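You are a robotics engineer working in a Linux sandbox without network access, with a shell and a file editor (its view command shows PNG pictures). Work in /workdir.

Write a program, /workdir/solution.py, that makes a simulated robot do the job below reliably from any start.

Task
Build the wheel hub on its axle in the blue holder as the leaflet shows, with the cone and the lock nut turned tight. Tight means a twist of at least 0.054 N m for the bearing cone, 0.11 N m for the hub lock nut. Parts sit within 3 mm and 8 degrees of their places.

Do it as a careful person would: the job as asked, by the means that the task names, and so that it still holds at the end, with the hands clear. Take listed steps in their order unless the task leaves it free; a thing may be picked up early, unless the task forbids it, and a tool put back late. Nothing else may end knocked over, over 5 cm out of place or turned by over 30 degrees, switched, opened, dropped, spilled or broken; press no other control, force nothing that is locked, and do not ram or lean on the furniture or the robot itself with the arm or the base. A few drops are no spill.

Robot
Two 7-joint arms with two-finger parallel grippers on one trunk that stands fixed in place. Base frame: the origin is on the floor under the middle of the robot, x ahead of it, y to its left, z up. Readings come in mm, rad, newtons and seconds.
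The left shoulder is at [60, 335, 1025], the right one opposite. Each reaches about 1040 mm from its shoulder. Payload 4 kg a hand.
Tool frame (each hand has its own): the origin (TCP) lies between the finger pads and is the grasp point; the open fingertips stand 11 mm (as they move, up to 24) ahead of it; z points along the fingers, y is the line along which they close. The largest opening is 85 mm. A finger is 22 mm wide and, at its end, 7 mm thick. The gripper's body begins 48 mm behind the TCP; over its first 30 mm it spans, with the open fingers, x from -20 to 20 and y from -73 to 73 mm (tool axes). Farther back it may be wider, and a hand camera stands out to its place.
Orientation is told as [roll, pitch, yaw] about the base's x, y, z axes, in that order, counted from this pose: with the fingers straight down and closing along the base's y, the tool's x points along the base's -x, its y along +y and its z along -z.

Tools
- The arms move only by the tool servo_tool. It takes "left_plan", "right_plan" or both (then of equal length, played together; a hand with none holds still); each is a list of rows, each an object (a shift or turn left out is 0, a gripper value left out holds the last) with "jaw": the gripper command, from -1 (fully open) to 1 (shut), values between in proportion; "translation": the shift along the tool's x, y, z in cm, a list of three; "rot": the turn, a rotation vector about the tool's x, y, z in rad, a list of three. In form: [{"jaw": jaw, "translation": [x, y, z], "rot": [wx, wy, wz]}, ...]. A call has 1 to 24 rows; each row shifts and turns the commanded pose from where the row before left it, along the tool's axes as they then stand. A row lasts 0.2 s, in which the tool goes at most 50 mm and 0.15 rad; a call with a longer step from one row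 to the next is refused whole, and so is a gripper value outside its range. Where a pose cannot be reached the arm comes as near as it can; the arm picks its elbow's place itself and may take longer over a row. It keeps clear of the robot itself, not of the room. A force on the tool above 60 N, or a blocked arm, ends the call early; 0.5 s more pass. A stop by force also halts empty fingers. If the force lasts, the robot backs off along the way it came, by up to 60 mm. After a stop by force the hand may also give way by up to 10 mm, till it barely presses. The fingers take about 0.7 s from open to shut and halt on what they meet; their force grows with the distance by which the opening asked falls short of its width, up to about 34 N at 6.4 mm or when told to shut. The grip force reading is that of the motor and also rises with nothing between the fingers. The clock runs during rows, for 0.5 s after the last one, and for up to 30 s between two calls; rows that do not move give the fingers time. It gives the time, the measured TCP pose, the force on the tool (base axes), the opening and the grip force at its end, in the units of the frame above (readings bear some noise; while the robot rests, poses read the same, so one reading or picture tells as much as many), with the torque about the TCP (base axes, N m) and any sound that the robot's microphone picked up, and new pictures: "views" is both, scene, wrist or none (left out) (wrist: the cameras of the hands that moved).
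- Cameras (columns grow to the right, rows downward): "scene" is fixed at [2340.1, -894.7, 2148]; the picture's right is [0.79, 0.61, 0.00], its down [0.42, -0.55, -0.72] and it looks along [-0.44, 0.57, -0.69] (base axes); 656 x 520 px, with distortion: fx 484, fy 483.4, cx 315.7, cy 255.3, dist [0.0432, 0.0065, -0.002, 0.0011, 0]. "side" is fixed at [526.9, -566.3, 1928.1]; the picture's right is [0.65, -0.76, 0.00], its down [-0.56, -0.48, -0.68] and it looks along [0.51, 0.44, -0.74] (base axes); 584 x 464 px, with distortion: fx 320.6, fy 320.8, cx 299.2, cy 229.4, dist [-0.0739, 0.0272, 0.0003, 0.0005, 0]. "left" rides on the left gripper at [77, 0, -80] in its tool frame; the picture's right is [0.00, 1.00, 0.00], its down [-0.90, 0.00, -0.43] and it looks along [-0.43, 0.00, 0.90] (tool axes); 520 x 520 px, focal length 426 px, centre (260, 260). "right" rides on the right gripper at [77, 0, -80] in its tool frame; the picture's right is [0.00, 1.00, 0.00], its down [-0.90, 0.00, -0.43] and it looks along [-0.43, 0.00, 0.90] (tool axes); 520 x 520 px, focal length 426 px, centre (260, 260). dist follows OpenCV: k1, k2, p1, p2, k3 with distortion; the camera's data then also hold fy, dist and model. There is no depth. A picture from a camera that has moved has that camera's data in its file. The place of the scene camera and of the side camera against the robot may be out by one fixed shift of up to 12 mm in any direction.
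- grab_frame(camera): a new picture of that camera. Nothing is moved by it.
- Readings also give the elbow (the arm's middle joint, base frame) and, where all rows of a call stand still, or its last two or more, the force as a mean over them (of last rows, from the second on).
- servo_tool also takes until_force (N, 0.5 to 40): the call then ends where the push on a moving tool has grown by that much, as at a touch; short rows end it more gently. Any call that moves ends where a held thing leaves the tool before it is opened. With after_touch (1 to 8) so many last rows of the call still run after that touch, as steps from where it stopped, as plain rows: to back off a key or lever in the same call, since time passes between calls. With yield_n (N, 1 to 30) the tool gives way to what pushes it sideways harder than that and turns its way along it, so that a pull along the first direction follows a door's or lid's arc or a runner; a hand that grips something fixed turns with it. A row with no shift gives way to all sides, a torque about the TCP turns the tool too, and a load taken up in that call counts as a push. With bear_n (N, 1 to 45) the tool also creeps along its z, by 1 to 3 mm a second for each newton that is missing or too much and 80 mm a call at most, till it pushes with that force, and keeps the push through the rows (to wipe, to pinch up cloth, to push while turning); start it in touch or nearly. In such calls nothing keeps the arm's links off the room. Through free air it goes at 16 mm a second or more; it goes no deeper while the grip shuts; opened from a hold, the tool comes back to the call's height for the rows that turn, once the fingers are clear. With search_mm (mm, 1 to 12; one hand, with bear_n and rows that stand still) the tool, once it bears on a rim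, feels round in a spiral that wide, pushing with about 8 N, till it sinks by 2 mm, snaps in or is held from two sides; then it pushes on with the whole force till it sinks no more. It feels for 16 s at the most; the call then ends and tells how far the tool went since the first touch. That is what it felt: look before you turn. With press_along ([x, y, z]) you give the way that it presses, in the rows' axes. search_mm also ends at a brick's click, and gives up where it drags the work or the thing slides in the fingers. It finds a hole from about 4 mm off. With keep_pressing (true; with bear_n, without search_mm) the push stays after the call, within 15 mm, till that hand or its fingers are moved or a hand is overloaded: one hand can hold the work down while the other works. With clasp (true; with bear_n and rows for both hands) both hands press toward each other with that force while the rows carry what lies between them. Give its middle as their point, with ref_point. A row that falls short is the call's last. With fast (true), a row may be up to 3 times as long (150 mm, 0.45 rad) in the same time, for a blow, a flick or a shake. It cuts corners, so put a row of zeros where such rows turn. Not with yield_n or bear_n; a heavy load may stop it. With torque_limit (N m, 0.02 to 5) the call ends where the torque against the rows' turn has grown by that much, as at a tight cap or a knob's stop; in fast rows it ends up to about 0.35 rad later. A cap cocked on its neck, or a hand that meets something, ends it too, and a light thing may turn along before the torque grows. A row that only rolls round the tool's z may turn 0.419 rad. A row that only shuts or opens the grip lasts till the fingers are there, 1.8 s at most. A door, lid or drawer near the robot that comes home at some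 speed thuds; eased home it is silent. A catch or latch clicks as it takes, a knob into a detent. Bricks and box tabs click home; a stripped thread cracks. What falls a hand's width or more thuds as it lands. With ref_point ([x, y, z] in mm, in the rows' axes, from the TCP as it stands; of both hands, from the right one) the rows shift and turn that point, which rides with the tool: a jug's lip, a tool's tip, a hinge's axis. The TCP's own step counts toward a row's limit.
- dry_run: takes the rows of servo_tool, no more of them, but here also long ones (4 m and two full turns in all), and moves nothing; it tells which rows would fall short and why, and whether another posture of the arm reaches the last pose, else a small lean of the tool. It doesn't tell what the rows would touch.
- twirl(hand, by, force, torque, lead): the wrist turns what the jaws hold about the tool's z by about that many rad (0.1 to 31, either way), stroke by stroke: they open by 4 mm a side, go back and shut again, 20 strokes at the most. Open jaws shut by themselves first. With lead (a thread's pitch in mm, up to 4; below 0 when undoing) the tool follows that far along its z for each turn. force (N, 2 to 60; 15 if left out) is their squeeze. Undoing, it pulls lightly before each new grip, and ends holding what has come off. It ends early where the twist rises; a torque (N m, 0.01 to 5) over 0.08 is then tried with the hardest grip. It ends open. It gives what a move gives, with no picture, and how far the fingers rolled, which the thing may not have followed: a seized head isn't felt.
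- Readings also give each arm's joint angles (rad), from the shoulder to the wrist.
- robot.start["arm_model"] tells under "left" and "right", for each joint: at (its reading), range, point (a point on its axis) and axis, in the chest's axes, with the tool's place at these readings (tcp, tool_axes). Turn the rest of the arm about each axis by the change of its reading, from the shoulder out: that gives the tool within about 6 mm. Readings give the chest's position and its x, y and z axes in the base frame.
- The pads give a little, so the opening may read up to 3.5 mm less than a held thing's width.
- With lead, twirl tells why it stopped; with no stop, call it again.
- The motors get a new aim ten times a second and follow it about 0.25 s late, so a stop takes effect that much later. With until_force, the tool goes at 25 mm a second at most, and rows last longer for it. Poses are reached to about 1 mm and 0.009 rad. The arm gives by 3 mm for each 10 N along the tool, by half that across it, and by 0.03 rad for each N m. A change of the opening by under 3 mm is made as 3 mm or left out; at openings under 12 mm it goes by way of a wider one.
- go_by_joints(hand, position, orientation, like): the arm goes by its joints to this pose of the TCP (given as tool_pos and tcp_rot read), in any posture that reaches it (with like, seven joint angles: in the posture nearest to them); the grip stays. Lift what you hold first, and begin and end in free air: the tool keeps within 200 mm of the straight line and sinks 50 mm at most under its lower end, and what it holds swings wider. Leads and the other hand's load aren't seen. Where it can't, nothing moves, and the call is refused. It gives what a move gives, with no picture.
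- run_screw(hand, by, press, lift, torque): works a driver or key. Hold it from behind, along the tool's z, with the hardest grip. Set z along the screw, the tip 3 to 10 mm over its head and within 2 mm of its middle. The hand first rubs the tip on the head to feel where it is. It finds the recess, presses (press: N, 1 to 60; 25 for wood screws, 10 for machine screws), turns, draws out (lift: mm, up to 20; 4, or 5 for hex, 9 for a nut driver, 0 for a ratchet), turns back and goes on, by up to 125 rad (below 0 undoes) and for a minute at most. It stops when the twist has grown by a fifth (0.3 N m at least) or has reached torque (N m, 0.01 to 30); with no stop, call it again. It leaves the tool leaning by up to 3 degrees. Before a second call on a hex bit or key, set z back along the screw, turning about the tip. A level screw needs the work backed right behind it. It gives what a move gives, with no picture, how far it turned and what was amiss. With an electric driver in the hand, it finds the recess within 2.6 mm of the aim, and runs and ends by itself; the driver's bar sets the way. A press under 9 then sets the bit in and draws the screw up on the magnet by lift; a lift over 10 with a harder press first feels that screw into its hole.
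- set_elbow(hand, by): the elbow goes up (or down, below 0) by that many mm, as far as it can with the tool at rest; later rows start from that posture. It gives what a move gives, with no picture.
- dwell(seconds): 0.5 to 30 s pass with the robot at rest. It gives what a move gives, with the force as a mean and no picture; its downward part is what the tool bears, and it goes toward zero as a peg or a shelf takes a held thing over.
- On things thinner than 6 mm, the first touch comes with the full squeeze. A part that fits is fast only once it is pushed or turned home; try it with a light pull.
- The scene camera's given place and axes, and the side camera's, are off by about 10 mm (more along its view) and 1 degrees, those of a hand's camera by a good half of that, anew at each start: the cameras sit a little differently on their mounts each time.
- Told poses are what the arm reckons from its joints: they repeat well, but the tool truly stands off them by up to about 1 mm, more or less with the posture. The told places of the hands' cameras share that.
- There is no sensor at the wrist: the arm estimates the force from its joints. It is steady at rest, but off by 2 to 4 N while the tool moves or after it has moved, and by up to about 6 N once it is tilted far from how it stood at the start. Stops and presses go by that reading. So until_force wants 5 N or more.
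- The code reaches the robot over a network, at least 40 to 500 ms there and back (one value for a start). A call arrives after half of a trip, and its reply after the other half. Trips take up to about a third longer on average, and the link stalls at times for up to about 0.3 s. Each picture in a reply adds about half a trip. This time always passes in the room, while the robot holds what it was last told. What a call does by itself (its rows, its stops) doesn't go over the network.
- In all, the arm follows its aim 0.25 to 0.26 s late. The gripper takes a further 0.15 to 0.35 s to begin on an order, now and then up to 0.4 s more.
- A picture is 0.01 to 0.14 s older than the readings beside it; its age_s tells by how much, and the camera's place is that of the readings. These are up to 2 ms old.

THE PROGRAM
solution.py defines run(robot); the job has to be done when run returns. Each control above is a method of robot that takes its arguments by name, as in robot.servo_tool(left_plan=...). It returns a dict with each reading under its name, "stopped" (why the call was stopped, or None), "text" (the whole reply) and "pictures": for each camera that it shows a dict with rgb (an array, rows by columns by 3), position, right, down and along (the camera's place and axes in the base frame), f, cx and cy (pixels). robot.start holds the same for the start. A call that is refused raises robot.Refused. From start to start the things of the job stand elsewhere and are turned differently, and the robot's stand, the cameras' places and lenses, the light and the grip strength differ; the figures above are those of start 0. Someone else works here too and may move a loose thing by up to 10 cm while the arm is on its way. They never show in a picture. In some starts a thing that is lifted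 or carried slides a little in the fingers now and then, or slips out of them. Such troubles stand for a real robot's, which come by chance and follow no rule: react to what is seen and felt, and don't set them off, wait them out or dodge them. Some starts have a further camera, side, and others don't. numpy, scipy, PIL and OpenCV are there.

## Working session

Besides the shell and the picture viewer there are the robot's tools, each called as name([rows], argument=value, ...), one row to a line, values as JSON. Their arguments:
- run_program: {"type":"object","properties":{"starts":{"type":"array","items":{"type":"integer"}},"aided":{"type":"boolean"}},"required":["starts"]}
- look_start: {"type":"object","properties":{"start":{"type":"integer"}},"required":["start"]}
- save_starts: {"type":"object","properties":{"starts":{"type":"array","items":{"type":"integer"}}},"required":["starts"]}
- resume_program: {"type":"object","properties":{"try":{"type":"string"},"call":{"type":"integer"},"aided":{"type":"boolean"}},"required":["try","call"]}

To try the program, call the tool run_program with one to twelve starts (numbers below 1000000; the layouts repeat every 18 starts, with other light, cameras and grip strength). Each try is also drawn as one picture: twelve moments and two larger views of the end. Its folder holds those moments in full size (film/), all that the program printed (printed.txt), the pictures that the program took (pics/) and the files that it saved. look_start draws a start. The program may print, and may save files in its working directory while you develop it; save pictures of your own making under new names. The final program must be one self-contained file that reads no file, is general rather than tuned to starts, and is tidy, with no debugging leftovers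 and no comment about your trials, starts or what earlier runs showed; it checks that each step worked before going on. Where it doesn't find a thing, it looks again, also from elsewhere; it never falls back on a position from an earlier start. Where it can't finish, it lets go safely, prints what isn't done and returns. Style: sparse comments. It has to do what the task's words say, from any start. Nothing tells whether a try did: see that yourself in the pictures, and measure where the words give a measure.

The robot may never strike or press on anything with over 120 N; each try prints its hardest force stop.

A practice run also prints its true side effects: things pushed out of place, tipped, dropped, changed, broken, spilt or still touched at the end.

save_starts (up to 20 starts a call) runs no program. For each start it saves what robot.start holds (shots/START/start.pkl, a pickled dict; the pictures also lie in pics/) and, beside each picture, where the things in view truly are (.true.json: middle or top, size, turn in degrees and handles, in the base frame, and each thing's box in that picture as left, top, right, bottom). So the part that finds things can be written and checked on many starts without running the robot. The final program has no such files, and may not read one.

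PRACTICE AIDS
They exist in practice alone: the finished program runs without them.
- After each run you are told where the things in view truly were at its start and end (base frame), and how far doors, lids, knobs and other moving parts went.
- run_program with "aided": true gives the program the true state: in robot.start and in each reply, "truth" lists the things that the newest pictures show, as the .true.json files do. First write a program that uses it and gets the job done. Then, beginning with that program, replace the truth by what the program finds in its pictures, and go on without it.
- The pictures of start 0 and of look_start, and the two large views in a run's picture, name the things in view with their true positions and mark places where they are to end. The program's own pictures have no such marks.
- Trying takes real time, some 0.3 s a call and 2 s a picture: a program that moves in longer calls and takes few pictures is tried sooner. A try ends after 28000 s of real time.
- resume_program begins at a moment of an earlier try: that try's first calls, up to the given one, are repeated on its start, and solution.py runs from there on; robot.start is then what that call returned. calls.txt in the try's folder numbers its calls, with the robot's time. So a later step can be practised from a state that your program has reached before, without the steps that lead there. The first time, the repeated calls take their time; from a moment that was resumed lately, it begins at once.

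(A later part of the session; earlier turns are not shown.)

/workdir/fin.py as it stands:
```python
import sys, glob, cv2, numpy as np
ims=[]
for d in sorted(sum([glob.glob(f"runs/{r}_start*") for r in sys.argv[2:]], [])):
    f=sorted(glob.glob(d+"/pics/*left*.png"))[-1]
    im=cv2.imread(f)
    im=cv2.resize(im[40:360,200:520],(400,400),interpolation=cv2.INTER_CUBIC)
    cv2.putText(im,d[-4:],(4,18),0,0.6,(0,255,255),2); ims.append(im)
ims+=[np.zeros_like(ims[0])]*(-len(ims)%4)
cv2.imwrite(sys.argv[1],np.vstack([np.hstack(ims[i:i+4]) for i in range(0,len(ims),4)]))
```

```bash
cd /workdir; python3 fin.py v/x.png 052; cmp solution.py old/rel_v44.py && echo same; grep -n "#" solution.py | cut -c1-140; for d in runs/05[12]_start*; do echo -n "$d: "; grep -ci "thud\|crack" $d/calls.txt; done; head -5 runs/052_start6061/calls.txt
```

```text
same
16:# At this tilt the camera looks straight down, and the axle passes between it and the gripper's body.
20:# Geometry
65:# An outline is a pair of arrays: points, and the direction of the edge at each.
110:# Seeing
326:# The parts. Heights count from a part's foot.
422:# The shell on its side, as a block that the fingers take by its two ends.
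428:# Parts stand on the bench, on a board or plate, or on a peg.
499:# Moving
629:# The job
631:# Each step: the part, the height of its foot over the axle's lower end once it is on, the height at which
632:# the fingers let it go, and how much too high it may then show.
635:# The turns that bring a part home at 1 mm a turn, the twist that is asked for, and the least that will do.
637:# The twist is felt only roughly, so it has to be reached this many times in a row.
639:# Tilts of the hand, and what it costs to hold a part upright at each: for the holder, for a place far down
640:# the axle, or for one near its tip. Above 100 the part has to be put down and taken anew.
685:        # Once a part has been missed or dropped, parts are no longer taken to stand upright.
688:    # Getting about
775:    # Finding things
941:    # Picking up
1069:    # Handling the held part
1202:    # The steps
runs/051_start6052: 0
runs/051_start6053: 0
runs/051_start6054: 0
runs/051_start6055: 0
runs/051_start6056: 0
runs/051_start6057: 0
runs/051_start6058: 0
runs/051_start6059: 0
runs/052_start6060: 0
runs/052_start6061: 0
runs/052_start6062: 0
runs/052_start6063: 0
runs/052_start6064: 0
runs/052_start6065: 0
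runs/052_start6066: 0
runs/052_start6067: 0
1 6.1 s servo_tool
2 7.4 s servo_tool
3 9.5 s servo_tool
4 9.7 s grab_frame
5 12.6 s servo_tool
```

View /workdir/v/x.png

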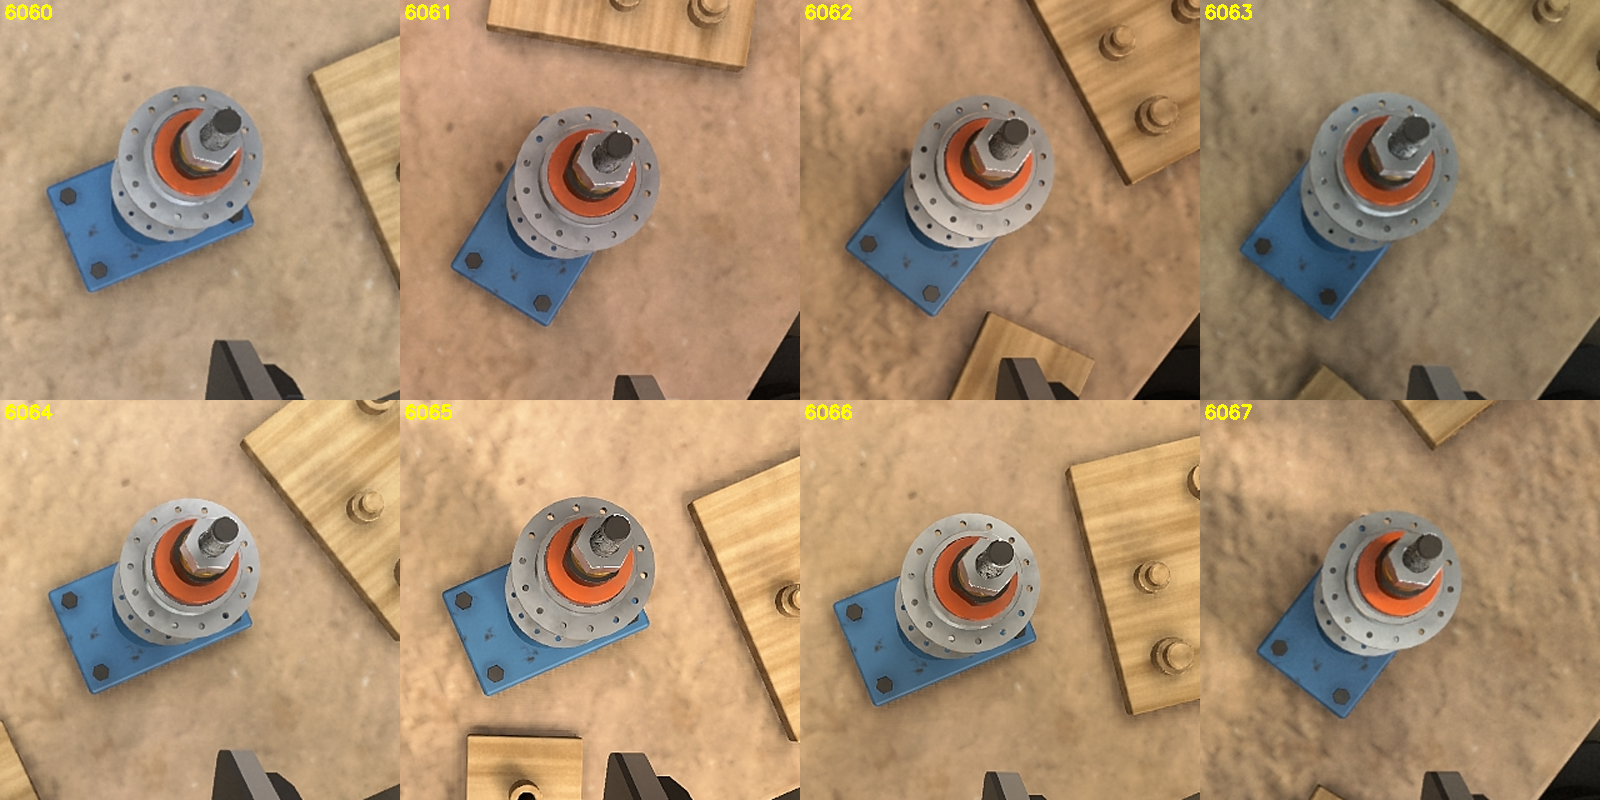

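View /workdir/runs/052_start6061/film.png

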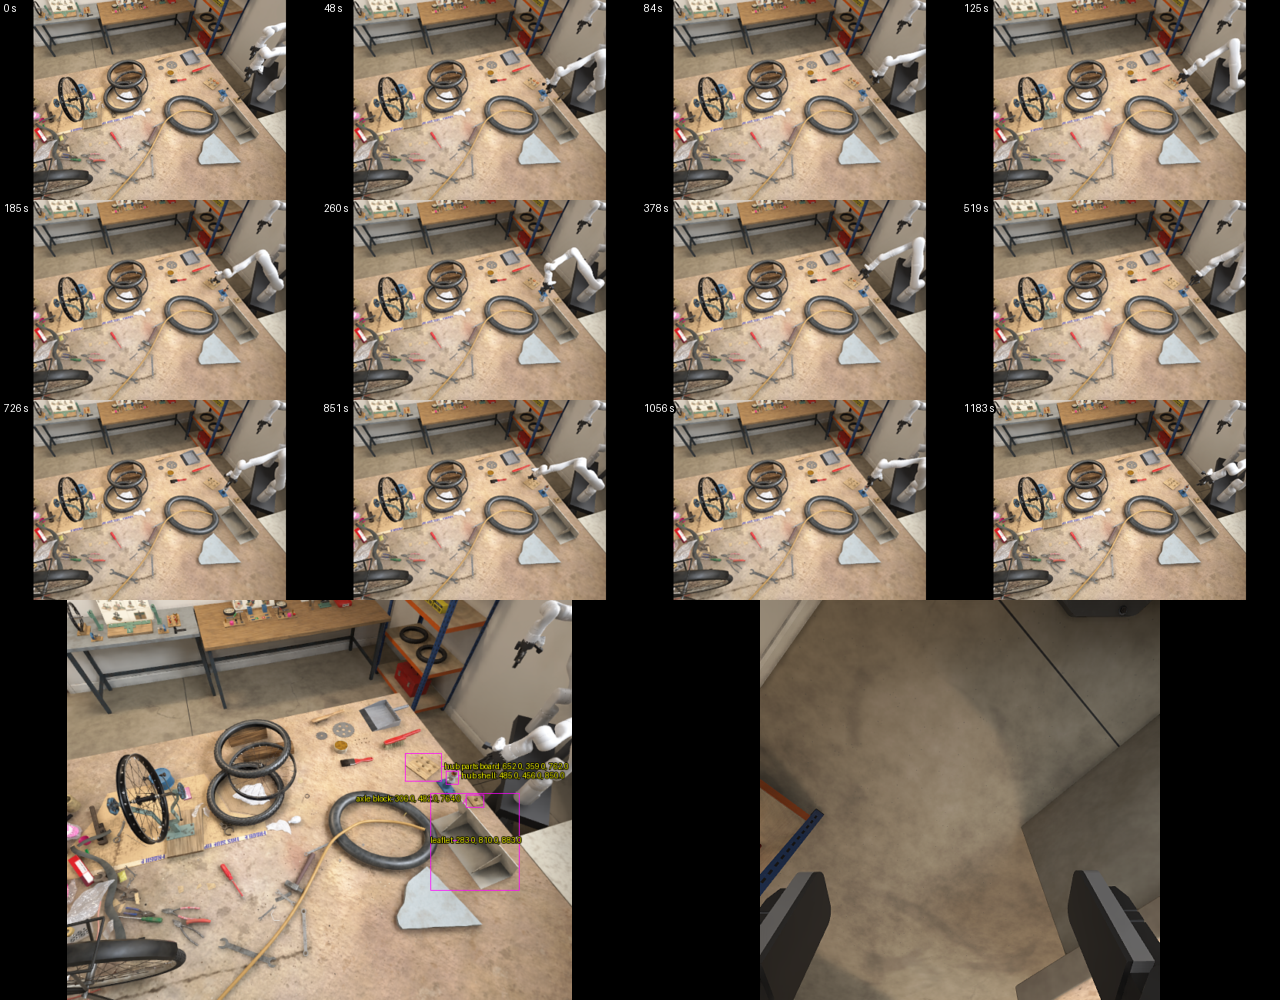

